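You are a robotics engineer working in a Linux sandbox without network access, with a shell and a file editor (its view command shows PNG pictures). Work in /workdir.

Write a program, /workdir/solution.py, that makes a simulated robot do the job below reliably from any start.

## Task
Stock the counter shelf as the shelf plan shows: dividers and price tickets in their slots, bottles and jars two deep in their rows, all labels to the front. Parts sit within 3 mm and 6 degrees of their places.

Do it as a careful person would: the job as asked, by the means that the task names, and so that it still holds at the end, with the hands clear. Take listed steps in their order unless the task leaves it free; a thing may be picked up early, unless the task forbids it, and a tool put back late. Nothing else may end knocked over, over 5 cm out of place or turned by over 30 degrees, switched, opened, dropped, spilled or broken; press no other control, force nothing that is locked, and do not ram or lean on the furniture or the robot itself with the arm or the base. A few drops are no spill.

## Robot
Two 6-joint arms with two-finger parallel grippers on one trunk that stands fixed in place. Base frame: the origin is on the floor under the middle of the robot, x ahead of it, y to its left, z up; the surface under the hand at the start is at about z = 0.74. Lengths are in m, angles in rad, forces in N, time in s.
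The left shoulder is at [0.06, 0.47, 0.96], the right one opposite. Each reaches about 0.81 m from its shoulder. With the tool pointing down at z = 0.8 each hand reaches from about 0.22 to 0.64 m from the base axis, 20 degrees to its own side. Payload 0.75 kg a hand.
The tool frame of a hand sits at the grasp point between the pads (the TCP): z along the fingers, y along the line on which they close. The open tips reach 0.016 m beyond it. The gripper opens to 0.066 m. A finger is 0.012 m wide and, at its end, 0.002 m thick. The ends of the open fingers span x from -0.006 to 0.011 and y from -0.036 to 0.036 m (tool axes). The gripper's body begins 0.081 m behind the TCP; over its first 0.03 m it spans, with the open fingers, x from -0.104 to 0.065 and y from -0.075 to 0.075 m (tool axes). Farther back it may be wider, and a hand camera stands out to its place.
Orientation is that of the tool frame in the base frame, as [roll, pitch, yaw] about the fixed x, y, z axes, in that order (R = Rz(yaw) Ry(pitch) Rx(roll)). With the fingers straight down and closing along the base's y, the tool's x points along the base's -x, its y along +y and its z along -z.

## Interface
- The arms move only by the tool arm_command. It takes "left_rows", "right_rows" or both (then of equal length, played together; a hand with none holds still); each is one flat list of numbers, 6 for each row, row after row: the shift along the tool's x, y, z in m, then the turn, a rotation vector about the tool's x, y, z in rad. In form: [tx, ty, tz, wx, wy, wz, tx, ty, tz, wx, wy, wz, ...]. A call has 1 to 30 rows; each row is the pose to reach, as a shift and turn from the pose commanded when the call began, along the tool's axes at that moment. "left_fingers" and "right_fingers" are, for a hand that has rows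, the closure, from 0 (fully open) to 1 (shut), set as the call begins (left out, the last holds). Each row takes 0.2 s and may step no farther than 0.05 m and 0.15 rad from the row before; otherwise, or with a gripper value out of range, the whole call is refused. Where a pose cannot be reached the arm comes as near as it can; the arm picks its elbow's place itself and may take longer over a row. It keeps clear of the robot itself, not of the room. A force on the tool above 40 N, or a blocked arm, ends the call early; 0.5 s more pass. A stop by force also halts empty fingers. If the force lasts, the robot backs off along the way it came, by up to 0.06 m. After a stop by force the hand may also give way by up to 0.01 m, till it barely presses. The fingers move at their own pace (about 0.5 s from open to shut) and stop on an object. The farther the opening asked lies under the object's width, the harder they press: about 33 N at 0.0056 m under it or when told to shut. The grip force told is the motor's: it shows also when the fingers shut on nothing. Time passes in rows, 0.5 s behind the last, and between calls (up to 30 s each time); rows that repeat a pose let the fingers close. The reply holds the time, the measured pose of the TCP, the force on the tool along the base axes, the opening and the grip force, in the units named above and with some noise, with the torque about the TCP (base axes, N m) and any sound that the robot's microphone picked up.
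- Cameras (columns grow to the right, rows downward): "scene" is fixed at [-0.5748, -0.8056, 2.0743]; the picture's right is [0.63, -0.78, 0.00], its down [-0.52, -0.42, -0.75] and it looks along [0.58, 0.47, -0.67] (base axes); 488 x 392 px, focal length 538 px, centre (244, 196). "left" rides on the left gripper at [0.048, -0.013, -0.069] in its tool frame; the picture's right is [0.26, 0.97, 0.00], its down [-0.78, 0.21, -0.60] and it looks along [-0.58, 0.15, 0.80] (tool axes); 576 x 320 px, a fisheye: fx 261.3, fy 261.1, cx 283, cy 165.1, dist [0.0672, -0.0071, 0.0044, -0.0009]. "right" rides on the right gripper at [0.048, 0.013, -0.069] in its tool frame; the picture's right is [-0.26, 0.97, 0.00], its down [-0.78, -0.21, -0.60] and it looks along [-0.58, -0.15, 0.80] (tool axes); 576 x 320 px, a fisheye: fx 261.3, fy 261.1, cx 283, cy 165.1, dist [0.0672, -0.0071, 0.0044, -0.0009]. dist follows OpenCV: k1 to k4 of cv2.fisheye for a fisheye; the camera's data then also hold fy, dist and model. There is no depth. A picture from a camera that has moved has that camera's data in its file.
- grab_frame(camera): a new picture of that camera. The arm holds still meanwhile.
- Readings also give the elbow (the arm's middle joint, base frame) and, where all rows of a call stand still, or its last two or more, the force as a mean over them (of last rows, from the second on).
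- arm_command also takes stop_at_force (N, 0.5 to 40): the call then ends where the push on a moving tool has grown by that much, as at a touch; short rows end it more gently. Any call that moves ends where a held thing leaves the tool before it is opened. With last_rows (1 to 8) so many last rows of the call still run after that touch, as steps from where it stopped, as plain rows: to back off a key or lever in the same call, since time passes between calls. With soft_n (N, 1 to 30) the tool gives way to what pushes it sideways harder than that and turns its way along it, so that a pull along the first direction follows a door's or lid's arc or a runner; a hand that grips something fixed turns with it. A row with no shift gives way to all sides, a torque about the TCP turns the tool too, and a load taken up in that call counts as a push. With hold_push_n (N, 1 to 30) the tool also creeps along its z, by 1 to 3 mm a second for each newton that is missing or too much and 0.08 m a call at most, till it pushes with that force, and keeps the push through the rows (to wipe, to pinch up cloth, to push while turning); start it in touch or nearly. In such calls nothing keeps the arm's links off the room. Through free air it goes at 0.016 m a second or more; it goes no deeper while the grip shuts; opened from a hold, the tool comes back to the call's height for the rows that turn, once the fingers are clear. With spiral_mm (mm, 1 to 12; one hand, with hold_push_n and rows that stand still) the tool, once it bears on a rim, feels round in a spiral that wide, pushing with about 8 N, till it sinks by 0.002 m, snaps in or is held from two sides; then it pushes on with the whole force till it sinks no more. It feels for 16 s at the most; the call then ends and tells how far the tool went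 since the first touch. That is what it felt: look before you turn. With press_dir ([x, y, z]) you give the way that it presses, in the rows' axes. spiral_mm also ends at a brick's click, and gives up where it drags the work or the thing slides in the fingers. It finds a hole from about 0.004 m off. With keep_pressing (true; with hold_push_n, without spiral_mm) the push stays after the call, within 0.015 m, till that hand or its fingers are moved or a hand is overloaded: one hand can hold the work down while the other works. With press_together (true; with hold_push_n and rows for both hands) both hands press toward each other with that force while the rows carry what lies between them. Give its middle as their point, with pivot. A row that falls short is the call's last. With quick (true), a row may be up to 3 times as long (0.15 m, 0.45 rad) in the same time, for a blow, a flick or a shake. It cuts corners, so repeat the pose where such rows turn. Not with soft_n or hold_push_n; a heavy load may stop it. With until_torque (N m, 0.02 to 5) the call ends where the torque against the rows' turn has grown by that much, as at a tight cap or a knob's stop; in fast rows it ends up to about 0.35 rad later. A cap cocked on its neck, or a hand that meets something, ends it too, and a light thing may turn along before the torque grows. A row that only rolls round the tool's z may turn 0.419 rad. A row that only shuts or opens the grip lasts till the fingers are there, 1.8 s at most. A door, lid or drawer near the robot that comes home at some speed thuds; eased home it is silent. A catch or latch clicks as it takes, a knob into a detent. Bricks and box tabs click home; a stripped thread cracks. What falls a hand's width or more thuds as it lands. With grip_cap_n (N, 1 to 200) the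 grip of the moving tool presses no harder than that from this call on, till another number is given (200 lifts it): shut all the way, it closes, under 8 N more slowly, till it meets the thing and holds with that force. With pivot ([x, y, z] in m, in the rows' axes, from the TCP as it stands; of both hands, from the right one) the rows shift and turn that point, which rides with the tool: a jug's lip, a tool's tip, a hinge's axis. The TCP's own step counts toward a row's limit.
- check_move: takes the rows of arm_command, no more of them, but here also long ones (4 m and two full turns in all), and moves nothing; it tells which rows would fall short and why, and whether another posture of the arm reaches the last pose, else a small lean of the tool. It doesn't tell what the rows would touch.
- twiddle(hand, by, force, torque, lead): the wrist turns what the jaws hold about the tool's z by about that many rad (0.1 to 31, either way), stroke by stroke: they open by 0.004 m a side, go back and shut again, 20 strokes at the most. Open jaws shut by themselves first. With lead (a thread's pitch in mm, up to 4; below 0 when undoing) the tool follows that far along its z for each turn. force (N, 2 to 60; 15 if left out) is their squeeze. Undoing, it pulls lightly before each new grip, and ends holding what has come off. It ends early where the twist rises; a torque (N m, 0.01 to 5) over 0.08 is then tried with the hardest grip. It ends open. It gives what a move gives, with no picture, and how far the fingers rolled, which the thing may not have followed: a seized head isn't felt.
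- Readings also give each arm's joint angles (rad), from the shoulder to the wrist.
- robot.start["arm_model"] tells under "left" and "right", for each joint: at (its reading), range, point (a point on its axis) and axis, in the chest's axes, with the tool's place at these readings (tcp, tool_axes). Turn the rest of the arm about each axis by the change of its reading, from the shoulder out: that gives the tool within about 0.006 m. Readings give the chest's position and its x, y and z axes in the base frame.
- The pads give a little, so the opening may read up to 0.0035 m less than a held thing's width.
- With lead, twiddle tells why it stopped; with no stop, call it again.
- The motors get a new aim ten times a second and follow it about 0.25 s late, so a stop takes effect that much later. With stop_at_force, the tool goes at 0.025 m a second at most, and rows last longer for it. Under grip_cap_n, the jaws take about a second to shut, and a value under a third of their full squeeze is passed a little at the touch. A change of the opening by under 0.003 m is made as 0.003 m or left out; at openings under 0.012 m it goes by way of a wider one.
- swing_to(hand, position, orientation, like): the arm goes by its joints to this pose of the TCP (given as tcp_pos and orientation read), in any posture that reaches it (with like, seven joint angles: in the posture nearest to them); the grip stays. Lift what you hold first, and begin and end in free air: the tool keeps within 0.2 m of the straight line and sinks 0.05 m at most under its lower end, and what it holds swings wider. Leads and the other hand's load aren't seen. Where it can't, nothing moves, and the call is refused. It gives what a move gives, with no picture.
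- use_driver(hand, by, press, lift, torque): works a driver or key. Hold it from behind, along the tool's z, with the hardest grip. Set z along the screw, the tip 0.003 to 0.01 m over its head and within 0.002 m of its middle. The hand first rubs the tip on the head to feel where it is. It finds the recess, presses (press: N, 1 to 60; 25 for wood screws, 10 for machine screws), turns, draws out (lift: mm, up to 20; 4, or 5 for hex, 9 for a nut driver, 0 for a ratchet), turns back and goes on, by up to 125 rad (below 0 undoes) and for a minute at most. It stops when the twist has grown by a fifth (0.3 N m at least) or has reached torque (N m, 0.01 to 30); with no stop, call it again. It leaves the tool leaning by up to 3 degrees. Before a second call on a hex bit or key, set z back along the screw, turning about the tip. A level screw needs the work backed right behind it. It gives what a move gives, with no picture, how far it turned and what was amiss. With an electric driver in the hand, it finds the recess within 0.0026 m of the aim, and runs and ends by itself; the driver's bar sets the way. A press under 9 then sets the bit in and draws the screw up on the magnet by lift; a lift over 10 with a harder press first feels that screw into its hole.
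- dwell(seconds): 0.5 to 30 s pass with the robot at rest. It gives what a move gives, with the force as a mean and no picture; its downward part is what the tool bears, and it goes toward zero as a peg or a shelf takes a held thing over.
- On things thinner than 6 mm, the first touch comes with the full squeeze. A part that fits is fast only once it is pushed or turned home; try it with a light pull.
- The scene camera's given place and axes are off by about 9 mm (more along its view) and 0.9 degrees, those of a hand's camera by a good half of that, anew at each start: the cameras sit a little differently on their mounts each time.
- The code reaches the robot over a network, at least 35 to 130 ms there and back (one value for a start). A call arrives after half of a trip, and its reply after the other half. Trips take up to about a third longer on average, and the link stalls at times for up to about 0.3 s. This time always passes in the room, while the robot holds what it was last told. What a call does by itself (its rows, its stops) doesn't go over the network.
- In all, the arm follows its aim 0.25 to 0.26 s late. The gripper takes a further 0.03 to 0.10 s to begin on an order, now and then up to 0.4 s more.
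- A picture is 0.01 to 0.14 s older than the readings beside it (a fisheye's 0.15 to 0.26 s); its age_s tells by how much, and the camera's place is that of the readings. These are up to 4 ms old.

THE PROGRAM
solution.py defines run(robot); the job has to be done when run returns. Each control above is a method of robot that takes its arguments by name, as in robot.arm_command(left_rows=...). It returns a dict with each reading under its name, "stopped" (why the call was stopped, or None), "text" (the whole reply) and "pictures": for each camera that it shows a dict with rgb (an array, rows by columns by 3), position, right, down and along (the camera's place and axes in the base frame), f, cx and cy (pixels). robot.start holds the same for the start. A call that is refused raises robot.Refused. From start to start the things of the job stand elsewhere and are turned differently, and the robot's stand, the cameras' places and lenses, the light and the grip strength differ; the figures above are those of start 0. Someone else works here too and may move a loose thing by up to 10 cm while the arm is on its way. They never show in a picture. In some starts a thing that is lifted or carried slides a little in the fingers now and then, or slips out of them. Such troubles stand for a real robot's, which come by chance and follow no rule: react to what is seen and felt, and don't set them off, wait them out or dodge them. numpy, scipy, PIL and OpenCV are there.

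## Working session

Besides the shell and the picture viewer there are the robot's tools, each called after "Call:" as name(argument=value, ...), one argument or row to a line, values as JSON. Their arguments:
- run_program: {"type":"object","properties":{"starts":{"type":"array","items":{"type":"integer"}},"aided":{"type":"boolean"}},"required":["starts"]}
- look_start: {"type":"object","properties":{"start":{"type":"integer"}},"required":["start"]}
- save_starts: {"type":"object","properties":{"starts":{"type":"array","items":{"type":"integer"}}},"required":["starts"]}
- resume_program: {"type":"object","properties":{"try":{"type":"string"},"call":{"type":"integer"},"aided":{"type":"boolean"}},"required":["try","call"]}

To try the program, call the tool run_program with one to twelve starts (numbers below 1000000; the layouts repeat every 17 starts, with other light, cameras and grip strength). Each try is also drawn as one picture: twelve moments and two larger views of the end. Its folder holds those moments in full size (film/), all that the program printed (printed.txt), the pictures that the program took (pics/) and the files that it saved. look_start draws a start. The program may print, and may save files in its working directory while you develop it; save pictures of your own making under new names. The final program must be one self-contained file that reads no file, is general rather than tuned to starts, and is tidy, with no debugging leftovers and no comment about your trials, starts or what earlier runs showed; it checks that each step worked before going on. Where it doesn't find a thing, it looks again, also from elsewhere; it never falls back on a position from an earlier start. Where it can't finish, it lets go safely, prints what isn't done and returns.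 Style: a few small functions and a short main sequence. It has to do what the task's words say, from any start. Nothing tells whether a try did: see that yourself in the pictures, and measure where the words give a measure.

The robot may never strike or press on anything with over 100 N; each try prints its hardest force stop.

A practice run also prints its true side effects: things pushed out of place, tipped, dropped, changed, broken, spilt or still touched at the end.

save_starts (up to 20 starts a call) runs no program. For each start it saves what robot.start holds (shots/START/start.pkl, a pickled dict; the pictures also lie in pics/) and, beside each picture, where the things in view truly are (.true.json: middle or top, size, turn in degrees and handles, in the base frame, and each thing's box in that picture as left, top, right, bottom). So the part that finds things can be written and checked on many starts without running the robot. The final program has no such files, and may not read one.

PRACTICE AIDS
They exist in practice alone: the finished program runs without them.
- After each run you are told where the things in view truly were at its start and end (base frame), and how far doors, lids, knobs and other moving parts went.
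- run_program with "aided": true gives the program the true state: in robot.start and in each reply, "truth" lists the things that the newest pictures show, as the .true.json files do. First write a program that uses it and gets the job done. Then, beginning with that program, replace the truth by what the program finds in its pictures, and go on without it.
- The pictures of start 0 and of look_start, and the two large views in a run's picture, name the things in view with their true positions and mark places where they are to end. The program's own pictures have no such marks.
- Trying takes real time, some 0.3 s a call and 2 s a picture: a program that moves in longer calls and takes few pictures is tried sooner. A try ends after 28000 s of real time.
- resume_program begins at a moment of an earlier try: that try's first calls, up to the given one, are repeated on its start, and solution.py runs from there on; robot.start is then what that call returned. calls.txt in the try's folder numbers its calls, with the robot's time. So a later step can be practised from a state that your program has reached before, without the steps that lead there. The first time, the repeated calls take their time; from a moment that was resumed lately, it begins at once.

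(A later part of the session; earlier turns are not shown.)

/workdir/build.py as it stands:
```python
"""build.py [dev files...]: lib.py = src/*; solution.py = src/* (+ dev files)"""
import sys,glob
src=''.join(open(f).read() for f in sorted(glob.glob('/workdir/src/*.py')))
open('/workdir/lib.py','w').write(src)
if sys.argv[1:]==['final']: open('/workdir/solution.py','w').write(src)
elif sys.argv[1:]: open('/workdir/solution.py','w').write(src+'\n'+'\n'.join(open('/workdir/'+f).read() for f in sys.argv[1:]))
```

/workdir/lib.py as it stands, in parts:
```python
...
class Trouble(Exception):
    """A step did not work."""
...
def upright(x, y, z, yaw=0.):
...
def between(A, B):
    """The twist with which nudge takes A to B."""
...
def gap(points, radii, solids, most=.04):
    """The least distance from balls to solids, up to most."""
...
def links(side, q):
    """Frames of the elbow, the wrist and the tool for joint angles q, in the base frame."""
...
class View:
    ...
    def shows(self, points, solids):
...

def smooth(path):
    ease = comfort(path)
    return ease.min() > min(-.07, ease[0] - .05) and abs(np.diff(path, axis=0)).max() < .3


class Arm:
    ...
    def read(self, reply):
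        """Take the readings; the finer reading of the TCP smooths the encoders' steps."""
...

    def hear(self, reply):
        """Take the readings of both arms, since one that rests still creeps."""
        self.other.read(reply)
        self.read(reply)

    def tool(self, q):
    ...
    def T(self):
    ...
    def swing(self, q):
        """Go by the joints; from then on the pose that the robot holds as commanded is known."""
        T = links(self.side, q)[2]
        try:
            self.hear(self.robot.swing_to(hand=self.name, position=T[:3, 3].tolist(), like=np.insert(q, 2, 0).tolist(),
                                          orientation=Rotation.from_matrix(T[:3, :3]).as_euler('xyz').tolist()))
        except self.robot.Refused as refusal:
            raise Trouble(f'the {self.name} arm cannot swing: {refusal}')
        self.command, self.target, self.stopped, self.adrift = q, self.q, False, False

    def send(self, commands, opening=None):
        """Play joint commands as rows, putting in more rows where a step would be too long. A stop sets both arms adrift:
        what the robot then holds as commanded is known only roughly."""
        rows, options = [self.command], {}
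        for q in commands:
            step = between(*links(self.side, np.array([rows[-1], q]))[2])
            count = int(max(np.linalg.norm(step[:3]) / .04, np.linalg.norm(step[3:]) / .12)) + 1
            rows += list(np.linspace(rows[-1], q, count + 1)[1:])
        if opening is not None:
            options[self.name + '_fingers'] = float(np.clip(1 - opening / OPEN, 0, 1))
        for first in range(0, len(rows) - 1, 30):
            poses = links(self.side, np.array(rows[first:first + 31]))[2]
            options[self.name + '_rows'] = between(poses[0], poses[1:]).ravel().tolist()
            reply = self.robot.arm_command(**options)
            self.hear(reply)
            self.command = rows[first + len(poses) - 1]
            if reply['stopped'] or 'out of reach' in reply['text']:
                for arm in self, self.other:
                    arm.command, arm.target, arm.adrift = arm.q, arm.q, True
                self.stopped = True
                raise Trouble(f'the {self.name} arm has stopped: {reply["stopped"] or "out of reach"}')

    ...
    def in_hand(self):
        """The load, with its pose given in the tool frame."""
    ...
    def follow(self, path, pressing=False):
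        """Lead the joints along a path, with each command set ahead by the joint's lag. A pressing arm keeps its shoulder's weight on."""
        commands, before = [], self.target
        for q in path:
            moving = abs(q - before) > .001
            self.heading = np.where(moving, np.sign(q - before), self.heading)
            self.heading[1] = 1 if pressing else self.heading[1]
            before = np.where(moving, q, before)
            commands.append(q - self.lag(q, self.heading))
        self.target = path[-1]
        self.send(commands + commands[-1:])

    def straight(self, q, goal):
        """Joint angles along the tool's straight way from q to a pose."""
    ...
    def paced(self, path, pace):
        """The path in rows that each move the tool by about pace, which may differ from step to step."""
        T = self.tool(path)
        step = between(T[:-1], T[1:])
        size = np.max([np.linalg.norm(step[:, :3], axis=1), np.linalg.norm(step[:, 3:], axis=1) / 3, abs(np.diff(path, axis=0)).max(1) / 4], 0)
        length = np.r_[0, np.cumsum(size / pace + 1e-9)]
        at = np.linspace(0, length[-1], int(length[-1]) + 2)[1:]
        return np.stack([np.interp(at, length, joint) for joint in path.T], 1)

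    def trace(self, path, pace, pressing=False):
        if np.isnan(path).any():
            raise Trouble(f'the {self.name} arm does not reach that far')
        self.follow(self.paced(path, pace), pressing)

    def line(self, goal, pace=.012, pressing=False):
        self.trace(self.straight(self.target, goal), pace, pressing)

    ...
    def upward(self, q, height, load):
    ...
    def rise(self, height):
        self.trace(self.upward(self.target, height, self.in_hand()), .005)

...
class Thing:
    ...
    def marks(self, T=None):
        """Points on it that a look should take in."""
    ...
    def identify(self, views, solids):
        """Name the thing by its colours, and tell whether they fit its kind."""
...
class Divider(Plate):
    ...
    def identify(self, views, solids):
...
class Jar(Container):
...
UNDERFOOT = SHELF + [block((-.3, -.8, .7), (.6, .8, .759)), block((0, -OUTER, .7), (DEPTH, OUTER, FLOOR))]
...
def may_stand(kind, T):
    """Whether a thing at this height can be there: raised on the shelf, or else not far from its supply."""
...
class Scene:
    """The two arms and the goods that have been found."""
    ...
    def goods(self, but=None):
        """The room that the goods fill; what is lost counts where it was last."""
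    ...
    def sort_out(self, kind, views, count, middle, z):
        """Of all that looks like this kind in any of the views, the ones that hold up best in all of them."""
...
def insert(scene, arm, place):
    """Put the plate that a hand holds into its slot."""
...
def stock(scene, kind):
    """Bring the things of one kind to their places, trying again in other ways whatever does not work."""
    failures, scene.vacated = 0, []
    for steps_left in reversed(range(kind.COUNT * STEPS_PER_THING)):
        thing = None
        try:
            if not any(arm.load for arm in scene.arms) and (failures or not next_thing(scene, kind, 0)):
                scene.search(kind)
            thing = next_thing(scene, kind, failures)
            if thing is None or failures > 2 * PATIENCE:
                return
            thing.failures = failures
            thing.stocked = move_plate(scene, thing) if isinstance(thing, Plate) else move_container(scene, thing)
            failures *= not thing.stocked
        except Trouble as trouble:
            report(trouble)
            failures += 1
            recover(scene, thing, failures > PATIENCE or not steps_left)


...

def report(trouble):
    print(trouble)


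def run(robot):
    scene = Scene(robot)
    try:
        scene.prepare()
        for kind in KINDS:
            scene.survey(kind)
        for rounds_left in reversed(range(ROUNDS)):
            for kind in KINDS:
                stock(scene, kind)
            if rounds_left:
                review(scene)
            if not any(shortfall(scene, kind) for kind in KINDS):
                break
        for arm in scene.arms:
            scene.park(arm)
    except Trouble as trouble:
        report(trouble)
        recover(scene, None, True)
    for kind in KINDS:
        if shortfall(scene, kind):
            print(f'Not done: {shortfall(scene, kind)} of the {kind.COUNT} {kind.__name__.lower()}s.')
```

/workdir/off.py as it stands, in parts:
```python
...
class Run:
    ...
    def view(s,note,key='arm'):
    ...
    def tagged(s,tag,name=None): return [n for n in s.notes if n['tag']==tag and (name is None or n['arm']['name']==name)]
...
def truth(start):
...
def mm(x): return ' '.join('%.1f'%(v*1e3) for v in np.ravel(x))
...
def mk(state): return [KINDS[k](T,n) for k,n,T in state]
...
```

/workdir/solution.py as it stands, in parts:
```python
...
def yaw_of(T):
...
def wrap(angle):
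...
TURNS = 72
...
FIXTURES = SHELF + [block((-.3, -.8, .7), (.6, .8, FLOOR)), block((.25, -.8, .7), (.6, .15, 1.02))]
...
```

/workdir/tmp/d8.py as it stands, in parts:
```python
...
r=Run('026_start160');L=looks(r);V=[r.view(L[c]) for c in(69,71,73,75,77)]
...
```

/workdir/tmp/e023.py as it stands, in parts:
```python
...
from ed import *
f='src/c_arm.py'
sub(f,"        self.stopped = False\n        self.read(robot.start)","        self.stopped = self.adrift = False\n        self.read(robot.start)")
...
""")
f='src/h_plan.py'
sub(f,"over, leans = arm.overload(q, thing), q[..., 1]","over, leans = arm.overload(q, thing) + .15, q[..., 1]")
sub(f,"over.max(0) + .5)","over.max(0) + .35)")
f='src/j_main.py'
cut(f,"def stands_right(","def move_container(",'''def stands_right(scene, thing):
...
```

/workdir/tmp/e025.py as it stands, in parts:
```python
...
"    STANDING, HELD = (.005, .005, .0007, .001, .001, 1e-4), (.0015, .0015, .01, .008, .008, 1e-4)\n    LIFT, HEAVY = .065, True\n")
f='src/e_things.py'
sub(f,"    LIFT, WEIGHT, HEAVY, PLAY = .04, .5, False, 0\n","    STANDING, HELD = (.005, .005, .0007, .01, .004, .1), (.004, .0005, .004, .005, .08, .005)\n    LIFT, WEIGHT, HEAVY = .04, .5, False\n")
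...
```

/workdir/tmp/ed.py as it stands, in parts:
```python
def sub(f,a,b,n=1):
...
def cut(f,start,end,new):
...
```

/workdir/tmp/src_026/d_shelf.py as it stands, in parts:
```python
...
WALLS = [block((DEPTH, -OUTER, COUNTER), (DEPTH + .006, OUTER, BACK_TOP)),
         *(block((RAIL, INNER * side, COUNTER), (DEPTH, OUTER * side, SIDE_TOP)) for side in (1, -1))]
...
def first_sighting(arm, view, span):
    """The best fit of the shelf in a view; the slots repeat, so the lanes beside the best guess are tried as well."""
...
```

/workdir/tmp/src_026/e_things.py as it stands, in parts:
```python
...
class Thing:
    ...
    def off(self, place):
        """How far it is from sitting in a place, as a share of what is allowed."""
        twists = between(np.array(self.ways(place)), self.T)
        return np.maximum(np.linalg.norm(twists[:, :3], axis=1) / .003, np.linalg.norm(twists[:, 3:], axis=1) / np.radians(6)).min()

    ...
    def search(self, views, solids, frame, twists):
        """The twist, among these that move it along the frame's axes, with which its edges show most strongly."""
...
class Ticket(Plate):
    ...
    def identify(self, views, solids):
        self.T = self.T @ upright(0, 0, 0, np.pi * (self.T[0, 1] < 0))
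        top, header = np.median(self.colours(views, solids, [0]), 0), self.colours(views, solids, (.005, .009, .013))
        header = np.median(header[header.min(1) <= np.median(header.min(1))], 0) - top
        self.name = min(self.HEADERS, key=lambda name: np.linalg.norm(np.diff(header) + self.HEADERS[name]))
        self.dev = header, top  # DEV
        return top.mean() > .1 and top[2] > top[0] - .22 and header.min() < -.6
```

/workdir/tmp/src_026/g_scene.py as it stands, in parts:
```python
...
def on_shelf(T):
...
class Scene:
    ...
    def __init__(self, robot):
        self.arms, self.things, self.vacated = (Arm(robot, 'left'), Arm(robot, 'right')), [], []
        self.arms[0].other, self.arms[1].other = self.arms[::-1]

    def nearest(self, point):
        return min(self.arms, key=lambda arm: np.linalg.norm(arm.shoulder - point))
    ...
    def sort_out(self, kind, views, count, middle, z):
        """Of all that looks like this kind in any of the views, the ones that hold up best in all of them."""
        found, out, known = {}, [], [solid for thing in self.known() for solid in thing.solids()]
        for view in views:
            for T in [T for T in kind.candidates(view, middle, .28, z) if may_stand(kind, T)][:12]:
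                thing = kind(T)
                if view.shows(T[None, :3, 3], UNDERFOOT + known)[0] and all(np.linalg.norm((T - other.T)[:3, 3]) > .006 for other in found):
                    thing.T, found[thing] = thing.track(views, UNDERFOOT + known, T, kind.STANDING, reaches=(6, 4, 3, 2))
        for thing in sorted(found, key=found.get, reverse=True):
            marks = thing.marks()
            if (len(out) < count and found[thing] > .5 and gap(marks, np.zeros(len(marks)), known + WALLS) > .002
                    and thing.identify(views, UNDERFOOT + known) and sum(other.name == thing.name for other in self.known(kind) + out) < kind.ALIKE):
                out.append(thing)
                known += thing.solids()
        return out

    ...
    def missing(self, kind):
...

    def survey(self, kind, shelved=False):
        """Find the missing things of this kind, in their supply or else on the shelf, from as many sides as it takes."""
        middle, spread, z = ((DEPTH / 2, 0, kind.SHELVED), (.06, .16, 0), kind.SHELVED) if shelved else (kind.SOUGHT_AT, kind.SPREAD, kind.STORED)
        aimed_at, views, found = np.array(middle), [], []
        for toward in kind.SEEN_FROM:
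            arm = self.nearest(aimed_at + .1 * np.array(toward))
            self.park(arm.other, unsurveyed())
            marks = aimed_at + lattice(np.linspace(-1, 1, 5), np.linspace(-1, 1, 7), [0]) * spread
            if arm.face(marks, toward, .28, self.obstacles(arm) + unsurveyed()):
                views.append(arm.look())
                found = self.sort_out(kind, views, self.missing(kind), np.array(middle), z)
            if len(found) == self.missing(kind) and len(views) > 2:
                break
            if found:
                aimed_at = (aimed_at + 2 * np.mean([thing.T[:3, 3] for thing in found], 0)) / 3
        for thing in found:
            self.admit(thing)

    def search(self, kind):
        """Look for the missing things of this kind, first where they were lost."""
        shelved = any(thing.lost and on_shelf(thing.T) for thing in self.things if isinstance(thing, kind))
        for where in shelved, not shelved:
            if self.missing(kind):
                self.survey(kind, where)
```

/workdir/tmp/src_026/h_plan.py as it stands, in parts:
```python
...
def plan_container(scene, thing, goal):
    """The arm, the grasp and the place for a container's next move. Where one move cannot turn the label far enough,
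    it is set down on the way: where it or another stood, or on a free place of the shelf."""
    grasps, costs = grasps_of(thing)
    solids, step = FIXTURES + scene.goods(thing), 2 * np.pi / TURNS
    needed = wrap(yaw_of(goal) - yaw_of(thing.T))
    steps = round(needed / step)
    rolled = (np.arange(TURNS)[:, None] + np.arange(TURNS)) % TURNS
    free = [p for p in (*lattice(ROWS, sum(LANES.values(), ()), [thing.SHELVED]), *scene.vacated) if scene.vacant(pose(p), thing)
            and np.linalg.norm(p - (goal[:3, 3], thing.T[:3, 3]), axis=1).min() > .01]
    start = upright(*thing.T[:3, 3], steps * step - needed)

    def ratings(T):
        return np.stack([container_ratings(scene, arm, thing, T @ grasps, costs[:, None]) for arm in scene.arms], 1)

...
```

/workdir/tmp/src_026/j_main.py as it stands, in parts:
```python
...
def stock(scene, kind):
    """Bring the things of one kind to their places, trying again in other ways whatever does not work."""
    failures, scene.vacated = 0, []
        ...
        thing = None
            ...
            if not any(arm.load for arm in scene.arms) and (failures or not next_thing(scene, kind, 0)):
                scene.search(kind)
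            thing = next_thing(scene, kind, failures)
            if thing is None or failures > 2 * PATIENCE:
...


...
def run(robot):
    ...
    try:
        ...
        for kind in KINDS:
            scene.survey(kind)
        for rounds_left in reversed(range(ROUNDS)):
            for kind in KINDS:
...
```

View /workdir/tmp/a.png

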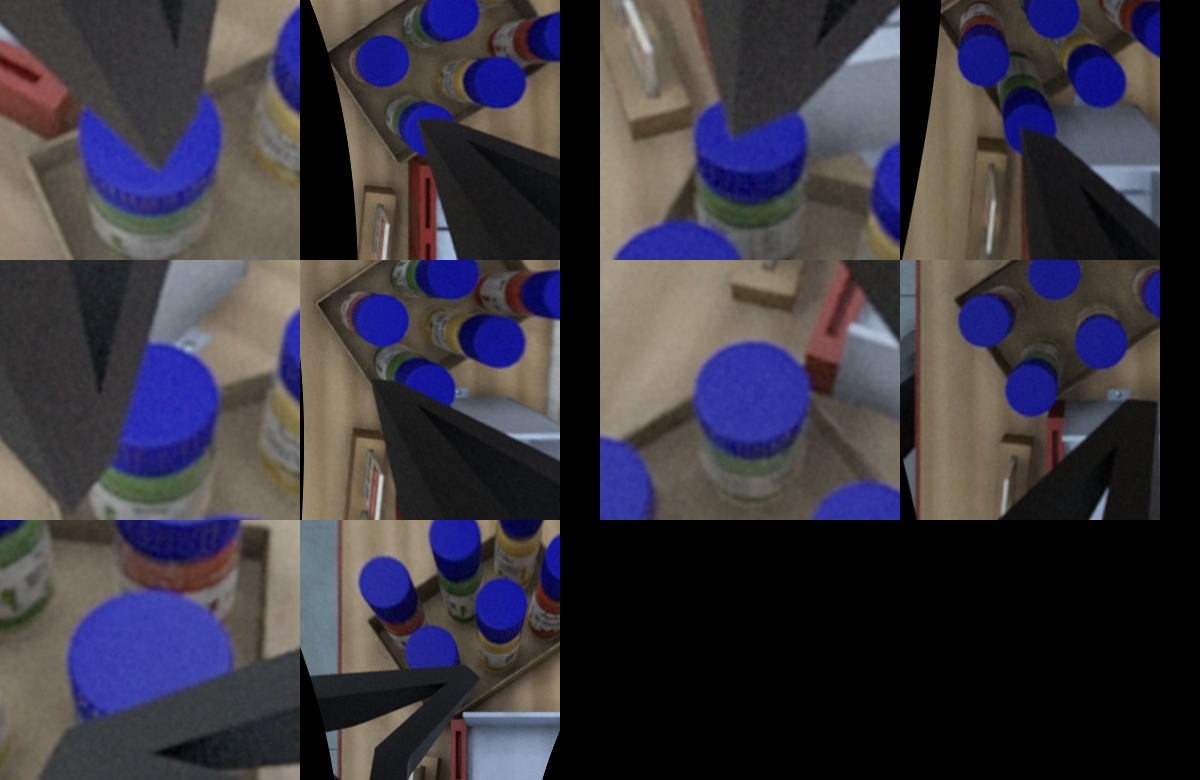

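```bash
cd /workdir; export OMP_NUM_THREADS=1 OPENBLAS_NUM_THREADS=1; sed -n 1,45p src/d_shelf.py | cut -c1-200; cat >> tmp/d8.py <<'E'
sc=Scene(r);n=[n for n in r.tagged('sort') if n['call']==77][0];sc.things=mk(n['things'])
t=Jar(upright(-.0097,-.2616,.832));m=t.marks()
print('gap walls',gap(m,np.zeros(len(m)),WALLS),'goods',gap(m,np.zeros(len(m)),sc.goods()),may_stand(Jar,t.T))
t.identify(V,UNDERFOOT+sc.goods());print(t.name)
print([(str(x),mm(x.T[:3,3])) for x in sc.sort_out(Jar,V,6,np.array(Jar.SOUGHT_AT),.832)])
E
python3 tmp/d8.py | tail -3
```

```text
# ---------------------------------------------------------------- the shelf, and calibration on it

COUNTER, FLOOR, RAIL_TOP, SIDE_TOP, BACK_TOP = .740, .770, .782, .815, .8395
RAIL, DEPTH, INNER, OUTER = .020, .160, .200, .206
DIVIDER_SLOTS = (.12, .04, -.04, -.12)
TICKET_SLOTS = {'coriander': .12, 'tandoori': 0., 'herb': -.08, 'cheese': -.16}
WALLS = [block((DEPTH, -OUTER, COUNTER), (DEPTH + .006, OUTER, BACK_TOP)),
         *(block((RAIL, INNER * side, COUNTER), (DEPTH, OUTER * side, SIDE_TOP)) for side in (1, -1))]
SHELF = WALLS + [block((0, -OUTER, COUNTER), (RAIL, OUTER, RAIL_TOP - .001))]
REDDER, LESS_RED, DARKER, LIGHTER, ANY = (0, -.6, -.4), (1, 0, 0), (-.4, -.3, -.3), (.4, .3, .3), (0, 0, 0)


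def slot_edges(eye, middle, half, counts, colour):
    out = []
    for axis in (0, 1):
        for sign in (1, -1):
            normal = np.eye(3)[axis] * sign
            along = np.eye(3)[1 - axis] * half[1 - axis] * (.9 if counts[axis] > 2 else .5)
            p = np.array(middle) + normal * half[axis] - Z * .00045
            if (eye - p) @ normal > eye[2] - p[2]:
                p += .00045 * (normal + Z)
            out.append(edge(p - along, p + along, counts[axis], -normal, colour))
    return out


def shelf_edges(eye):
    """The shelf's edges that show well from this place."""
    out = [edge((DEPTH, -INNER, FLOOR), (DEPTH, INNER, FLOOR), 40, -X, LIGHTER),
           edge((DEPTH, -OUTER, BACK_TOP), (DEPTH, OUTER, BACK_TOP), 30, -Z, DARKER)]
    if not -.01 < eye[0] < 0:
        out.append(edge((0, -OUTER, RAIL_TOP), (0, OUTER, RAIL_TOP), 40, X, LESS_RED if eye[0] < 0 else REDDER))
    if not RAIL < eye[0] < 2 * RAIL:
        out.append(edge((RAIL, -OUTER, RAIL_TOP), (RAIL, OUTER, RAIL_TOP), 40, -X, REDDER if eye[0] < RAIL else LESS_RED))
    if not 0 < eye[0] < RAIL:
        x, z = (0, COUNTER + .001) if eye[0] < 0 else (RAIL, FLOOR)
        out.append(edge((x, -OUTER, z), (x, OUTER, z), 30, Z, REDDER))
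    for s in (1, -1):
        within = s * eye[1] < OUTER
        out.append(edge((.002, s * OUTER, RAIL_TOP), (RAIL - .002, s * OUTER, RAIL_TOP), 4, -s * Y, REDDER if within else LESS_RED))
        out.append(edge((2 * RAIL, s * INNER, FLOOR), (DEPTH - .005, s * INNER, FLOOR), 8, -s * Y, LIGHTER))
        if within and eye[0] < -.02:
            out.append(edge((0, s * OUTER, COUNTER + .005), (0, s * OUTER, RAIL_TOP - .003), 4, -s * Y, REDDER))
        if s * eye[1] < INNER - .02:
            out.append(edge((RAIL + .005, s * INNER, SIDE_TOP), (DEPTH - .005, s * INNER, SIDE_TOP), 8, -Z, DARKER))
    for y in DIVIDER_SLOTS:
gap walls 0.03801808444015197 goods 0.04 True
herb
[('tandoori jar', '-56.9 -331.3 831.8'), ('tandoori jar', '131.5 -357.1 831.3'), ('cheese jar', '61.0 -309.4 831.5'), ('herb jar', '13.6 -379.2 831.6'), ('cheese jar', '84.3 -426.9 831.2')]
```

```bash
cd /workdir; export OMP_NUM_THREADS=1 OPENBLAS_NUM_THREADS=1; python3 tmp/a1.py '026*' | cut -c1-200; python3 tmp/b6.py '026_start161,026_start153' B | cut -c1-200; python3 tl.py 026_start153 405 430 | cut -c1-260;  python3 tl.py 026_start153 705 730 | cut -c1-260; python3 tl.py 026_start155 440 475 | cut -c1-200
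```

```text
tart150
    B(np.int64(0), np.int64(1))@467 true 1.0 2.0 est 0.9 1.2 dead 0.1 0.5 rev 0.4 1.5
tart151
tart152
tart153
tart154
tart155
    B(np.int64(0), np.int64(2))@665 true 2.0 1.0 est 1.7 0.6 dead 0.7 0.5 rev 1.3 1.0
tart156
tart157
    B(np.int64(1), np.int64(1))@400 true 2.0 -0.9 est 1.3 -0.8 dead 0.2 -0.3 rev 1.4 -1.4
tart158
tart159
tart160
tart161
B 48 true, est err, dead err, review err, later shift
 mean [ 0.29  0.16 -0.12 -0.   -0.27 -0.02 -0.23 -0.33  0.    0.  ] 
 sd   [0.71 0.7  0.67 0.55 0.66 0.63 0.4  0.38 0.   0.  ]
J 47 true, est err, dead err, review err, later shift
 mean [ 0.33  0.07  0.05 -0.14 -0.24 -0.15 -0.19 -0.04  0.    0.  ] 
 sd   [0.77 0.76 0.63 0.41 0.72 0.54 0.29 0.36 0.   0.  ]
26_start161
  335 Bc 11,30 l50u-37 > 12,8 n1 ov1.1 ins 1/0.0 dead -0.0 0.1 est 0.4 0.5 -0° true 1 0 1° +
  362 Bc 12,38 l50o10 > 12,16 n1 ov-0.5 ins 2/0.0 dead -0.3 -0.0 est -1.5 -2.1 -3° true -1 -1 -2° -
  388 Bc 12,16 l50o-23 > 12,16 n1 ov-0.5 ins 1/0.0 dead -0.6 -0.7 est -1.6 -2.2 -0° true -1 -1 2° -
  410 Bc 12,16 l50o-20 > 12,16 n1 ov-0.5 ins 1/0.0 dead -0.0 0.1 est -0.8 0.0 1° true 0 -0 1° +
  431 Bc 19,29 l60o0 > 6,8 n1 ov-0.6 ins 1/0.0 dead -0.7 -0.7 est -1.0 -0.8 -2° true -1 -1 -2° +
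  459 Bc 20,37 l50u-36 > 6,16 n1 ov-0.3 ins 1/0.0 dead -0.3 -0.3 est 0.5 -2.2 -5° true 1 -2 1° -
  483 Bc 6,16 l40u0 > 6,16 n1 ov-0.8 ins 1/0.0 dead -0.0 -0.3 est -0.4 0.1 4° true 0 0 5° +
26_start153
  351 Bc 17,27 l50u-44 > 12,8 n1 ov0.1 ins 2/0.0 dead -1.1 0.3 est -0.5 0.9 -1° true -0 0 -1° +
  382 Bc 19,35 l40u1 > 12,16 n1 ov-1.1 ins 2/0.0 dead 0.1 0.9 est 0.9 1.0 4° true -1 1 4° +
  409 Bc 24,25 l70o-7 > None n0 ovnan   21°  -
  434 Bc 24,25 l70u-10 > 6,16 n1 ov-0.3 ins 3/0.0 dead 0.2 -0.1 est 0.6 0.1 59° true 1 -0 60° -
  457 Bc 6,16 l40o29 > 6,8 n1 ov-1.3 ins 1/0.0 dead -0.1 0.4 est -1.8 -1.0 -0° true -2 -1 0° -
  479 Bc 5,8 l40o-80 > 6,8 n1 ov-0.6 ins 2/0.0 dead -0.5 -0.0 est 0.0 -0.7 2° true -0 0 1° +
  505 Bc 26,33 l80o-5 > 6,16 n1 ov-2.8 ins 0/0.0 dead -0.6 0.0 est -0.4 -0.5 -66° true 0 0 -64° -
  530 Bc 5,16 l40u-101 > 6,16 n1 ov-2.9 ins 1/0.0 dead 0.1 0.9 est 0.6 -0.2 2° true 0 0 2° +
   405 settle l True 6 0.1 0.9 -0.6
   409 set_down 0.87 d -0.1 0.8 -0.4/0.0 -0.0 0.0 | err 1.9 0.0 -0.4 -4.0
   409 label coriander 4 0.85
 => 409 True -1.0 0.9 -0.4/0.0 -0.0 4.0
== 409 Bottle coriander 244.0 253.0 939.5
   413 look_clo 0.90 d -0.5 0.4 0.7/0.0 -0.0 0.0 | err 0.5 0.4 0.2 84.0
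   413 label coriander -82 0.96
   413 * pick l tilt 70 heading -7 cam over
   417 take 0.90 d 1.4 0.2 -0.4/0.0 0.0 0.0 | err 0.9 -0.9 -0.1 2.0
   419 settle l True 1 -1.0 -0.2 -0.3
 => 421 False -92.1 119.6 13.4/0.2 0.7 21.0
   421 * TROUBLE the left arm has stopped: stopped in row 29 (left hand): the held thing left the tool; the commanded pose is now the measured one @move_container>pick>rise>trace>follow>send
   430 sort Bottle 1 ['cor', 'cor']
   705 settle r True 6 -0.3 0.1 -0.2
   709 set_down 0.61 d -0.4 -0.2 0.0/0.0 -0.0 0.0 | err -71.5 -0.6 0.0 1.1
   709 label cheese 123 0.40
 => 709 True -0.5 -0.5 0.0/0.0 -0.0 0.1
== 709 Jar tandoori 114.8 -317.5 830.9
   712 look_clo 0.88 d -0.2 -0.6 0.3/-0.0 0.0 -0.0 | err -11.5 -159.1 -26.8 91.0
   712 label tandoori -151 0.94
   712 * pick r tilt 30 heading -11 cam under
   715 take 0.91 d 0.2 0.2 -0.2/-0.0 -0.0 -0.0 | err -11.6 -159.3 -27.0 -60.4
   717 settle r True 1 0.8 0.2 1.6
 => 719 False 318.6 -10.1 12.1/-0.1 0.3 -61.4
   719 * TROUBLE the right arm has stopped: stopped in row 8 (right hand): the held thing left the tool; the commanded pose is now the measured one @move_container>pick>rise>trace>follow>send
   727 sort Jar 1 ['tan']
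   729 sort Jar 2 ['tan']
   441 set_down 0.78 d -0.4 -0.8 0.3/0.0 -0.0 -0.0 | err -1.2 0.6 0.3 2.2
   441 label coriander 0 0.81
 => 441 True -0.6 -1.2 0.3/0.0 -0.0 0.2
== 441 Bottle coriander 225.9 192.8 940.4
   444 look_clo 0.86 d -0.1 0.3 -0.2/-0.0 0.0 0.0 | err -0.2 -0.0 0.3 67.0
   444 label coriander -66 0.91
   444 * pick l tilt 80 heading -51 cam under
   448 take 0.75 d -2.9 -1.0 -0.6/-0.0 -0.0 0.0 | err -2.3 2.2 -0.3 1.0
   450 settle l True 1 -0.7 -0.8 0.8
   458 inspect 0.31 d 0.0 0.0 0.0/0.0 0.0 -0.0 | err 0.5 4.0 -0.0 -0.1
 => 458 False -0.5 -1.4 66.0/0.1 -0.3 -40.1
   458 * TROUBLE the coriander bottle is not seen where it should be @move_container>set_down>inspect>refine>best_pose
== 460 Bottle coriander 53.5 160.3 1030.5
   464 inspect 0.64 d 2.0 -0.0 0.7/0.0 -0.0 -0.0 | err -1.2 1.8 1.1 -0.1
   464 label coriander 7 0.88
   472 settle l True 6 -0.3 -0.0 -1.2
```

```bash
cd /workdir; export OMP_NUM_THREADS=1 OPENBLAS_NUM_THREADS=1; python3 - <<'E'
import sys;sys.path.insert(0,'tmp')
from ed import *
f='src/g_scene.py'
sub(f,'''                thing = kind(T)
                if view.shows(T[None, :3, 3], UNDERFOOT + known)[0] and all(np.linalg.norm((T - other.T)[:3, 3]) > .006 for other in found):
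''','''                thing, fitted = kind(T), [other.T for other in found if found[other] > .65]
                if view.shows(T[None, :3, 3], UNDERFOOT + known)[0] and all(np.linalg.norm((T - other)[:3, 3]) > .006 for other in fitted):
''')
sub(f,'''    def survey(self, kind, shelved=False):
        """Find the missing things of this kind, in their supply or else on the shelf, from as many sides as it takes."""''','''    def survey(self, kind, shelved, sides):
        """Find the missing things of this kind, in their supply or else on the shelf, from as many of these sides as it takes."""''')
sub(f,"        for toward in kind.SEEN_FROM:\n            arm = self.nearest(aimed_at + .1 * np.array(toward))","        for toward in sides:\n            arm = self.nearest(aimed_at + .1 * toward)")
cut(f,'''        """Look for the missing things of this kind, first where they were lost."""''','''                self.survey(kind, where)
''','''        """Look for the missing things of this kind: where they were lost or belong, then elsewhere, then from new sides."""
        shelved = any(thing.lost and on_shelf(thing.T) for thing in self.things if isinstance(thing, kind))
        for where, shake in (shelved, 0), (not shelved, 0), (shelved, .3):
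            if self.missing(kind):
''')
E
tail -12 src/g_scene.py; cat tmp/ed.py
```

```text
                break
            if found:
                aimed_at = (aimed_at + 2 * np.mean([thing.T[:3, 3] for thing in found], 0)) / 3
        for thing in found:
            self.admit(thing)

    def search(self, kind):
        """Look for the missing things of this kind: where they were lost or belong, then elsewhere, then from new sides."""
        shelved = any(thing.lost and on_shelf(thing.T) for thing in self.things if isinstance(thing, kind))
        for where, shake in (shelved, 0), (not shelved, 0), (shelved, .3):
            if self.missing(kind):
                self.survey(kind, where)
def sub(f,a,b,n=1):
    f='/workdir/'+f;s=open(f).read(); assert a in s,(f,a); open(f,'w').write(s.replace(a,b,n))
def cut(f,start,end,new):
    "replace from start up to (not including) end; end None = end of file"
    f='/workdir/'+f;s=open(f).read();i=s.index(start);j=len(s) if end is None else s.index(end,i+1);open(f,'w').write(s[:i]+new+s[j:])
```

```bash
cd /workdir; export OMP_NUM_THREADS=1 OPENBLAS_NUM_THREADS=1; python3 - <<'E'
import sys;sys.path.insert(0,'tmp')
from ed import *
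f='src/g_scene.py'
sub(f,"                self.survey(kind, where)\n","                self.survey(kind, where, self.chance.normal(kind.SEEN_FROM, shake))\n")
sub(f,"        self.arms[0].other, self.arms[1].other = self.arms[::-1]\n","        self.arms[0].other, self.arms[1].other = self.arms[::-1]\n        self.chance = np.random.default_rng(0)\n")
sub('src/j_main.py',"            scene.survey(kind)\n","            scene.search(kind)\n")
sub('src/e_things.py','''        """How far it is from sitting in a place, as a share of what is allowed."""''','''        """How far it is from sitting in a place, as a share of what is allowed; a degree is kept back for the reading of its label."""''')
sub('src/e_things.py',"np.radians(6)).min()","np.radians(5)).min()")
sub('src/e_things.py',"        self.dev = header, top  # DEV\n","")
E
python3 build.py; python3 tmp/d8.py | tail -1; grep -n "survey(" src/*.py dev/full.py dev/common.py; sed -n 45,200p src/d_shelf.py
```

```text
[('herb jar', '-9.7 -261.6 832.0'), ('tandoori jar', '-56.9 -331.3 831.8'), ('tandoori jar', '131.5 -357.1 831.3'), ('cheese jar', '61.0 -309.4 831.5'), ('herb jar', '13.6 -379.2 831.6'), ('cheese jar', '84.3 -426.9 831.2')]
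src/g_scene.py:104:    def survey(self, kind, shelved, sides):
src/g_scene.py:127:                self.survey(kind, where, self.chance.normal(kind.SEEN_FROM, shake))
    for y in DIVIDER_SLOTS:
        out += slot_edges(eye, (.0898, y, FLOOR), (.0622, .0025), (1, 12), DARKER)
    for y in TICKET_SLOTS.values():
        out += slot_edges(eye, (.0098, y, RAIL_TOP), (.003, .0308), (7, 2), (-1, 0, 0))
    return np.vstack(out)


def seek_shelf(view, span, step):
    """The camera's place after a search for the red rail, the pale floor and the slots, within span of the guess."""
    r, g, b = cv2.split(cv2.GaussianBlur(view.rgb, (0, 0), 1.5) + 8)
    red, pale = np.float32((r > 1.7 * g) & (r > 1.6 * b)), np.float32((b > 1.05 * r) & (b > 110) & (b < 1.5 * r))
    lines = cv2.morphologyEx(np.log(g), cv2.MORPH_BLACKHAT, np.ones((11, 11))).clip(0, .3) / .3
    lines = cv2.GaussianBlur(lines * cv2.dilate(pale, np.ones((9, 9))), (0, 0), 2)
    clues = [(lattice((.003, .017), np.linspace(-.2, .2, 21), [RAIL_TOP]), 4 * red - 2),
             (lattice(np.arange(.035, .16, .03), np.linspace(-.19, .19, 14), [FLOOR]), pale - .5),
             (lattice(np.arange(.035, .15, .02), DIVIDER_SLOTS, [FLOOR]), 4 * lines),
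             (lattice((.005, .015), (-.22, -.215, .215, .22), [RAIL_TOP]), -2 * red)]
    shifts = lattice(np.arange(-span, span, step), np.arange(-span, span, step), [0])
    yaws = np.radians(np.arange(-4, 4.1, 2) if span < .1 else np.arange(-12, 12.1, 3))
    score = np.array([sum(sample(image * view.free, view.project(P @ turn(2, yaw).T + shifts[:, None])).sum(1)
                          for P, image in clues) for yaw in yaws])
    i, k = np.unravel_index(score.argmax(), score.shape)
    return inv(upright(*shifts[k], yaws[i])) @ view.T


def track_shelf(view, T, reaches, boxes=(), spread=(.01,) * 3 + (.04,) * 3):
    """Fit the camera's place to the shelf's edges. Gives it, its information and the share of edges that agree."""
    guess, x = T, None
    for reach in reaches:
        edges = shelf_edges(T[:3, 3])
        edges = edges[view.sees(view.project(edges[:, :3], T)) & ~hidden(T[:3, 3], edges[:, :3], SHELF + list(boxes))]
        uv, normal, strength = find_edges(view, edges, T, reach)
        good = (strength > 3) & view.sees(uv)
        x, H, r = solve(lambda x: ((view.project(edges[good, :3], nudge(guess, x)) - uv[good]) * normal[good]).sum(1) * 4 / reach, spread, x)
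        T = nudge(guess, x)
    return T, H, (abs(r) < 2).sum() / max(len(edges), 60)


def fit_mount(arm, views):
    """The camera's place on the hand, from the open fingers' outline in the mean of some pictures."""
    view = views[0]
    grey = np.mean([v.rgb for v in views], (0, 3), np.float32)
    edges = np.vstack([part for a, b, c, d in both_fingers(FINGER_OUTLINE, view.opening)
                       for part in (edge(a, a + .95 * (b - a), 16, X), edge((3 * b + c) / 4, (b + 3 * c) / 4, 4, Z),
                                    edge(c + .06 * (d - c), d, 16, -X))])
    edges[:, 6:9] = np.cross(edges[:, 3:6], edges[:, :3] - arm.mount[:3, 3]) * np.sign(-edges[:, 1:2])
    uv, normal = edge_normals(view, edges, arm.mount)
    shifts = lattice(*[np.arange(-.016, .0161, .001)] * 3)
    tries = view.project(edges[:, :3] - shifts[:, None], arm.mount)
    light = np.log(cv2.GaussianBlur(grey, (0, 0), 1.5) + 15)
    score = np.minimum(sample(light, tries + 2.5 * normal) - sample(light, tries - 2.5 * normal), .6).mean(1)
    x = np.r_[shifts[score.argmax()] @ arm.mount[:3, :3], 0, 0, 0]
    for reach in (6, 4, 3, 2):
        uv, normal = edge_normals(view, edges, nudge(arm.mount, x))
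        steps, values = strips(grey, uv, normal, reach)
        offset, strength = strongest(steps, np.gradient(values, axis=1), reach)
        uv, good = uv + offset[:, None] * normal, strength > 2
        x, H, r = solve(lambda x: ((view.project(edges[good, :3], nudge(arm.mount, x)) - uv[good]) * normal[good]).sum(1) * 2,
                        [.005] * 6, x, outlier=reach / 2)
    if (abs(r) < 2).sum() < 40:
        raise Trouble(f'the {arm.name} camera does not show its fingers')
    return nudge(arm.mount, x), H


def whitening(information, floor):
    """The matrix that puts an error in units of its spread, given a fit's information and a further covariance."""
    return np.linalg.cholesky(inv(inv(information) + floor)).T


def fit_arm(arm, sightings, mount, mount_information):
    """Fit the joints' offsets, the base's place and the camera's mount to the camera places found on the shelf."""
    q, seen = np.array([s[0] for s in sightings]), np.array([s[1] for s in sightings])
    weights = []
    for joints, T, H in sightings:
        J = jacobian(lambda d: between(T, arm.tool(joints + d) @ mount), np.zeros(6))[1]
        weights.append(whitening(H / 4, J @ J.T * .0008 ** 2 + np.diag([.0002] * 3 + [.0005] * 3) ** 2))
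    mount_weight = whitening(mount_information / 4, np.diag([.0001] * 3 + [.0005] * 3) ** 2)
    level = upright(*arm.base[:2, 3], 0, yaw_of(arm.base))

    def take(x):
        arm.offset, arm.base, arm.mount = np.r_[0, x[:5]], nudge(level, x[5:11]), nudge(mount, x[11:])

    def errors(x):
        take(x)
        return np.r_[np.einsum('nij,nj->ni', weights, between(seen, arm.tool(q) @ arm.mount)).ravel(), mount_weight @ x[11:]]

    spread = [.01, .01, .05, .05, .05] + [.2, .2, .003, .0005, .0005, .2] + [.003] * 3 + [.006] * 3
    x = solve(errors, spread, outlier=1e3)[0]
    x, _, r = solve(errors, spread, x, outlier=2.5)
    take(x)
    return np.sqrt((r[:-6].reshape(-1, 6) ** 2).mean(1))


def unsurveyed():
    """Room that the goods and the posters may fill, for as long as they have not been looked at."""
    return [block((-.3, -.8, .7), (.6, .8, .85)), block((0, .2, .7), (.6, .8, .945)), block((.25, -.8, .7), (.6, .15, 1.02))]


def first_sighting(arm, view, span):
    """The best fit of the shelf in a view; the slots repeat, so the lanes beside the best guess are tried as well."""
    if span > .1:
        view.T = seek_shelf(view, span, .008)
    guess = seek_shelf(view, .04, .003)
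    fits = [track_shelf(view, shifted(guess, Y * shift), (8, 8, 6, 4, 3, 2, 2)) for shift in ((0, -.08, .08) if span > .1 else (0,))]
    return max(fits, key=lambda fit: fit[2])


def find_shelf(arm):
    """Set the arm's base roughly, from a picture taken high over the counter."""
    for x, y, heading in (.36, .06, -.3), (.42, -.02, -.6), (.32, .16, 0), (.44, .14, -.3):
        T = arm.drawn_in(pose((x, y * arm.side, 1.08), aim(heading * arm.side, .75, np.pi)))
        arm.swing(inverse_kinematics(arm.side, T))
        arm.grip(OPEN)
        arm.base = upright(-.48, 0, 0)
        view = arm.look()
        T, _, share = first_sighting(arm, view, .2)
        if share > .7:
            seen = T @ inv(arm.T @ arm.mount)
            ahead = apply(inv(seen), (DEPTH / 2, 0, FLOOR))
            arm.base = shifted(arm.base, ((DEPTH / 2, 0, FLOOR) - ahead) * (1, 1, 0))
            return view
    raise Trouble(f'the {arm.name} camera does not find the shelf')


def calibrate(arm):
    """Look at the shelf in many postures, and fit the arm's model to what is seen."""
    views = [find_shelf(arm)]
    for heading, tilt, roll in np.radians([(60, 45, 220), (20, 60, 180), (-20, 60, 180), (-40, 60, 220), (-60, 15, 220),
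                                           (-60, 0, 40), (60, 15, 40), (60, 30, -40)]):
        R = aim(-heading * arm.side, tilt, roll * arm.side)
        ray = R @ (-.33, .09 * arm.side, .94)
        eye = np.array([.06, .05 * arm.side, FLOOR]) - ray * .26 / -ray[2]
        for lift in (0, .03, .06):
            q = arm.joints(arm.drawn_in(pose(eye + lift * Z - R @ arm.mount[:3, 3], R), .585))
            if comfort(q) > 0 and arm.clearance(q, OPEN, unsurveyed()) > .03 and arm.route(arm.q, q, unsurveyed()):
                arm.go(q, unsurveyed())
                views.append(arm.look())
                break
    mount, information = fit_mount(arm, views)
    arm.mount, sightings = mount, {}
    for view in views + views:
        view.locate(arm)
        T, H, share = track_shelf(view, view.T, (6, 4, 3, 2, 2)) if len(sightings) > 3 else first_sighting(arm, view, .04)
        if share > .72:
            sightings[view] = view.q, T, H
            errors = fit_arm(arm, list(sightings.values()), mount, information)
    if len(sightings) < 5 or np.median(errors) > 2:
        raise Trouble(f'the {arm.name} arm cannot be calibrated on the shelf')
    arm.open_view = views[-1]
```

```bash
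cd /workdir; export OMP_NUM_THREADS=1 OPENBLAS_NUM_THREADS=1; cat > tmp/d9.py <<'E'
"things that moved in the supply with no hand near"
import sys;sys.path.insert(0,'/workdir')
from off import *
for d in sorted(glob.glob('/workdir/runs/0[12]*')):
    if int(d.split('/')[-1][:3])<17: continue
    try: r=Run(d)
    except Exception: continue
    if not r.start.get('truth'): continue
    P0={}
    for t in truth(int(d.split('start')[1])): P0.setdefault(t['name'],[]).append(t['centre'])
    done=set();picks=[n['call'] for n in r.notes if n['tag']=='say' and n['text'].startswith('pick')]
    for i,l in enumerate(r.log):
        for t in l[2].get('truth') or []:
            if t['name'] not in P0 or t['name'] in done or 'left_tcp_pos' not in l[2]: continue
            c=np.array(t['centre']);D=c-np.array(P0[t['name']]);k=np.linalg.norm(D,axis=1).argmin()
            if abs(D[k,2])<.002 and np.linalg.norm(D[k])>.012:
                hand=min(np.linalg.norm(c[:2]-l[2][h+'_tcp_pos'][:2]) for h in('left','right'))
                done.add(t['name']);tr=[n['call'] for n in r.notes if n['tag']=='say' and 'TROUBLE' in n['text'] and abs(n['call']-i)<12]
                print(d[-12:],i,t['name'][-12:],mm(D[k]),'hand %.0f'%(hand*1e3),'trouble',tr)
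E
python3 tmp/d9.py | head -40
```

```text
/018_start37 876 oori dip jar 188.0 24.0 0.0 hand 178 trouble []
/018_start42 78 oori dip jar 188.0 25.0 0.0 hand 335 trouble []
/019_start52 85 oori dip jar 178.0 66.0 0.0 hand 296 trouble []
/019_start55 410 sauce bottle -34.0 -45.0 -1.0 hand 35 trouble [402, 404, 406, 408, 410, 412]
/019_start58 8 oori dip jar 188.0 -26.0 0.0 hand 372 trouble []
/019_start61 514 sauce bottle -31.0 7.0 1.0 hand 21 trouble [508, 510, 512, 514, 516, 518, 520]
/019_start65 70 oori dip jar 152.0 114.0 0.0 hand 212 trouble []
/019_start67 0 sauce bottle -6.0 76.0 0.0 hand 324 trouble []
/020_start58 8 oori dip jar 188.0 -26.0 0.0 hand 372 trouble []
/021_start78 70 oori dip jar 179.0 63.0 0.0 hand 221 trouble []
/021_start78 74 eese dip jar 75.0 -93.0 0.0 hand 416 trouble []
/021_start80 85 oori dip jar 189.0 13.0 0.0 hand 331 trouble []
/021_start84 0 sauce bottle -6.0 76.0 0.0 hand 310 trouble []
022_start100 84 oori dip jar 172.0 79.0 0.0 hand 306 trouble []
022_start100 84 eese dip jar 82.0 -87.0 0.0 hand 382 trouble []
022_start101 0 sauce bottle -6.0 76.0 0.0 hand 309 trouble []
/022_start88 420 oori dip jar 188.0 24.0 0.0 hand 373 trouble []
/022_start96 449 oori dip jar 186.0 34.0 0.0 hand 398 trouble []
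/022_start97 88 oori dip jar 189.0 13.0 0.0 hand 338 trouble []
/022_start99 86 oori dip jar 152.0 114.0 0.0 hand 279 trouble []
/022_start99 419 eese dip jar 99.0 -67.0 0.0 hand 447 trouble []
025_start119 70 oori dip jar 187.0 34.0 0.0 hand 203 trouble []
025_start122 86 oori dip jar 188.0 24.0 0.0 hand 336 trouble []
025_start125 78 oori dip jar 185.0 43.0 0.0 hand 385 trouble []
025_start127 358 oori dip jar 188.0 25.0 0.0 hand 336 trouble []
025_start135 0 sauce bottle -6.0 76.0 0.0 hand 321 trouble []
025_start147 426 oori dip jar 186.0 34.0 0.0 hand 454 trouble []
026_start150 342 oori dip jar 152.0 114.0 0.0 hand 321 trouble []
026_start151 85 oori dip jar 172.0 79.0 0.0 hand 308 trouble []
026_start152 0 sauce bottle -6.0 76.0 0.0 hand 366 trouble []
026_start154 86 oori dip jar 178.0 66.0 0.0 hand 299 trouble []
026_start154 86 eese dip jar 76.0 -92.0 0.0 hand 378 trouble []
026_start155 362 oori dip jar 141.0 126.0 0.0 hand 328 trouble []
026_start160 78 oori dip jar 188.0 -26.0 0.0 hand 304 trouble []
```

```bash
cd /workdir; export OMP_NUM_THREADS=1 OPENBLAS_NUM_THREADS=1; python3 - <<'E'
import sys;sys.path.insert(0,'tmp')
from ed import *
f='src/c_arm.py'
sub(f,'''    def hear(self, reply):
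        """Take the readings of both arms, since one that rests still creeps."""
        self.other.read(reply)
        self.read(reply)
''','''    def order(self, control, **arguments):
        """Call one of the robot's controls, and take the readings of both arms, since one that rests still creeps."""
        try:
            reply = control(**arguments)
        except self.robot.Refused as refusal:
            raise Trouble(f'the {self.name} arm refuses to move: {refusal}')
        self.other.read(reply)
        self.read(reply)
        return reply
''')
cut(f,'''        try:
            self.hear(self.robot.swing_to(''','''        self.command, self.target, self.stopped''','''        self.order(self.robot.swing_to, hand=self.name, position=T[:3, 3].tolist(), like=np.insert(q, 2, 0).tolist(),
                   orientation=Rotation.from_matrix(T[:3, :3]).as_euler('xyz').tolist())
''')
sub(f,'''            reply = self.robot.arm_command(**options)
            self.hear(reply)
''','''            reply = self.order(self.robot.arm_command, **options)
''')
sub(f,"        T = links(self.side, q)[2]\n        self.order","        T = links(self.side, reached(q))[2]\n        self.order")
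sub(f,'''def smooth(path):''','''def reached(path):
    if np.isnan(path).any():
        raise Trouble('an arm does not reach that far')
    return path


def smooth(path):''')
sub(f,"        for q in path:\n            moving","        for q in reached(path):\n            moving")
sub(f,"        T = self.tool(path)\n        step = between(T[:-1], T[1:])","        T = self.tool(reached(path))\n        step = between(T[:-1], T[1:])")
cut(f,"    def trace(self","    def line(self","")
sub(f,"        self.trace(self.straight(self.target, goal), pace, pressing)","        self.follow(self.paced(self.straight(self.target, goal), pace), pressing)")
sub(f,"        self.trace(self.upward(self.target, height, self.in_hand()), .005)","        self.follow(self.paced(self.upward(self.target, height, self.in_hand()), .005))")
f='src/j_main.py'
sub(f,"report(trouble)\n            failures","print(trouble)\n            failures")
sub(f,"        report(trouble)\n        recover","        print(trouble)\n        recover")
cut(f,"def report(trouble)","def run(robot)","")
f='dev/common.py'
sub(f,"def report(trouble):\n","_print = print\n\n\ndef print(trouble, *more):\n    if not isinstance(trouble, Trouble): return _print(trouble, *more)\n")
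E
grep -n "trace(\|hear(\|report(" src/*.py; python3 build.py; python3 - <<'E'
import ast,re,sys
src=open('/workdir/lib.py').read();tree=ast.parse(src)
names=[n.name for n in ast.walk(tree) if isinstance(n,(ast.FunctionDef,ast.ClassDef))]
for n in ast.walk(tree):
    if isinstance(n,ast.Assign):
        for t in n.targets:
            names+=[x.id for x in ast.walk(t) if isinstance(x,ast.Name) and x.id.isupper()]+[x.attr for x in ast.walk(t) if isinstance(x,ast.Attribute)]
print('used once:',[n for n in set(names) if len(re.findall(r'\b'+n+r'\b',src))<2])
for f in ast.walk(tree):
    if isinstance(f,ast.FunctionDef):
        st={x.id for x in ast.walk(f) if isinstance(x,ast.Name) and isinstance(x.ctx,ast.Store)}|{a.arg for a in f.args.args}
        ld={x.id for x in ast.walk(f) if isinstance(x,ast.Name) and isinstance(x.ctx,ast.Load)}
        u=st-ld-{'_','self','cls'}
        if u: print(f.name,u)
print('longest',sorted(((f.end_lineno-f.lineno+1,f.name) for f in ast.walk(tree) if isinstance(f,ast.FunctionDef)),reverse=True)[:8],'max col',max(map(len,src.split('\n'))))
print([l.strip() for l in src.split('\n') if '#' in l and "'" not in l])
E
```

```text
used once: ['__str__', 'run']
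first_sighting {'arm'}
plan_container {'solids'}
identify {'solids', 'views'}
face_step {'normal', 'side'}
identify {'solids', 'views'}
longest [(41, 'plan_container'), (28, 'slide_in'), (25, 'face'), (25, 'calibrate'), (24, 'shelf_edges'), (24, 'fit_mount'), (22, 'fit_arm'), (21, 'run')] max col 162
['# ---------------------------------------------------------------- poses', '# ---------------------------------------------------------------- solids', '# ---------------------------------------------------------------- kinematics', '# ---------------------------------------------------------------- pictures', '# A finger in the tool frame, y from its pad: two convex parts, and the corners of its outline.', '# ---------------------------------------------------------------- an arm', '# The trunk in the base frame: its bar, and the two shoulders on it.', '# ---------------------------------------------------------------- the shelf, and calibration on it', '# ---------------------------------------------------------------- the goods', '# The logarithms of red to green and of green to blue in each header, against the white top edge.', '# The print all round each label, from behind to behind in steps of 3 degrees.', '# The logarithms of red to green and of green to blue in each dip.', '# ---------------------------------------------------------------- the scene', '# ---------------------------------------------------------------- choosing grasps', '# ---------------------------------------------------------------- moves', '# ---------------------------------------------------------------- the job']
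```

```bash
cd /workdir; export OMP_NUM_THREADS=1 OPENBLAS_NUM_THREADS=1; python3 - <<'E'
import sys,glob;sys.path.insert(0,'tmp')
from ed import *
sub('src/d_shelf.py','first_sighting(arm, view','first_sighting(view',9)
sub('src/h_plan.py','    solids, step = FIXTURES + scene.goods(thing), 2 * np.pi / TURNS\n    needed = wrap(yaw_of(goal) - yaw_of(thing.T))\n','    step, needed = 2 * np.pi / TURNS, wrap(yaw_of(goal) - yaw_of(thing.T))\n')
fs=sorted(glob.glob('src/*.py'))
for f in fs:
    s=open(f).read().strip('\n')
    open(f,'w').write(s+('\n' if f==fs[-1] else '\n\n\n'))
E
python3 build.py final; cp -r src tmp/src_027; python3 -c "import solution" && wc -l solution.py; grep -n -i "dev\b\|debug\|trial\|start [0-9]\|open(\|pickle\|truth\|TODO" solution.py; grep -c $'^$' solution.py; python3 - <<'E'
s=open('/workdir/solution.py').read()
print('\n\n\n\n' in s, s.count('\n\n\n'))
E
tail -25 solution.py
```

```text
1888 solution.py
352
False 115
def shortfall(scene, kind):
    return kind.COUNT - sum(thing.stocked and min(map(thing.off, thing.places())) <= 1 for thing in scene.known(kind))


def run(robot):
    scene = Scene(robot)
    try:
        scene.prepare()
        for kind in KINDS:
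            scene.search(kind)
        for rounds_left in reversed(range(ROUNDS)):
            for kind in KINDS:
                stock(scene, kind)
            if rounds_left:
                review(scene)
            if not any(shortfall(scene, kind) for kind in KINDS):
                break
        for arm in scene.arms:
            scene.park(arm)
    except Trouble as trouble:
        print(trouble)
        recover(scene, None, True)
    for kind in KINDS:
        if shortfall(scene, kind):
            print(f'Not done: {shortfall(scene, kind)} of the {kind.COUNT} {kind.__name__.lower()}s.')
```

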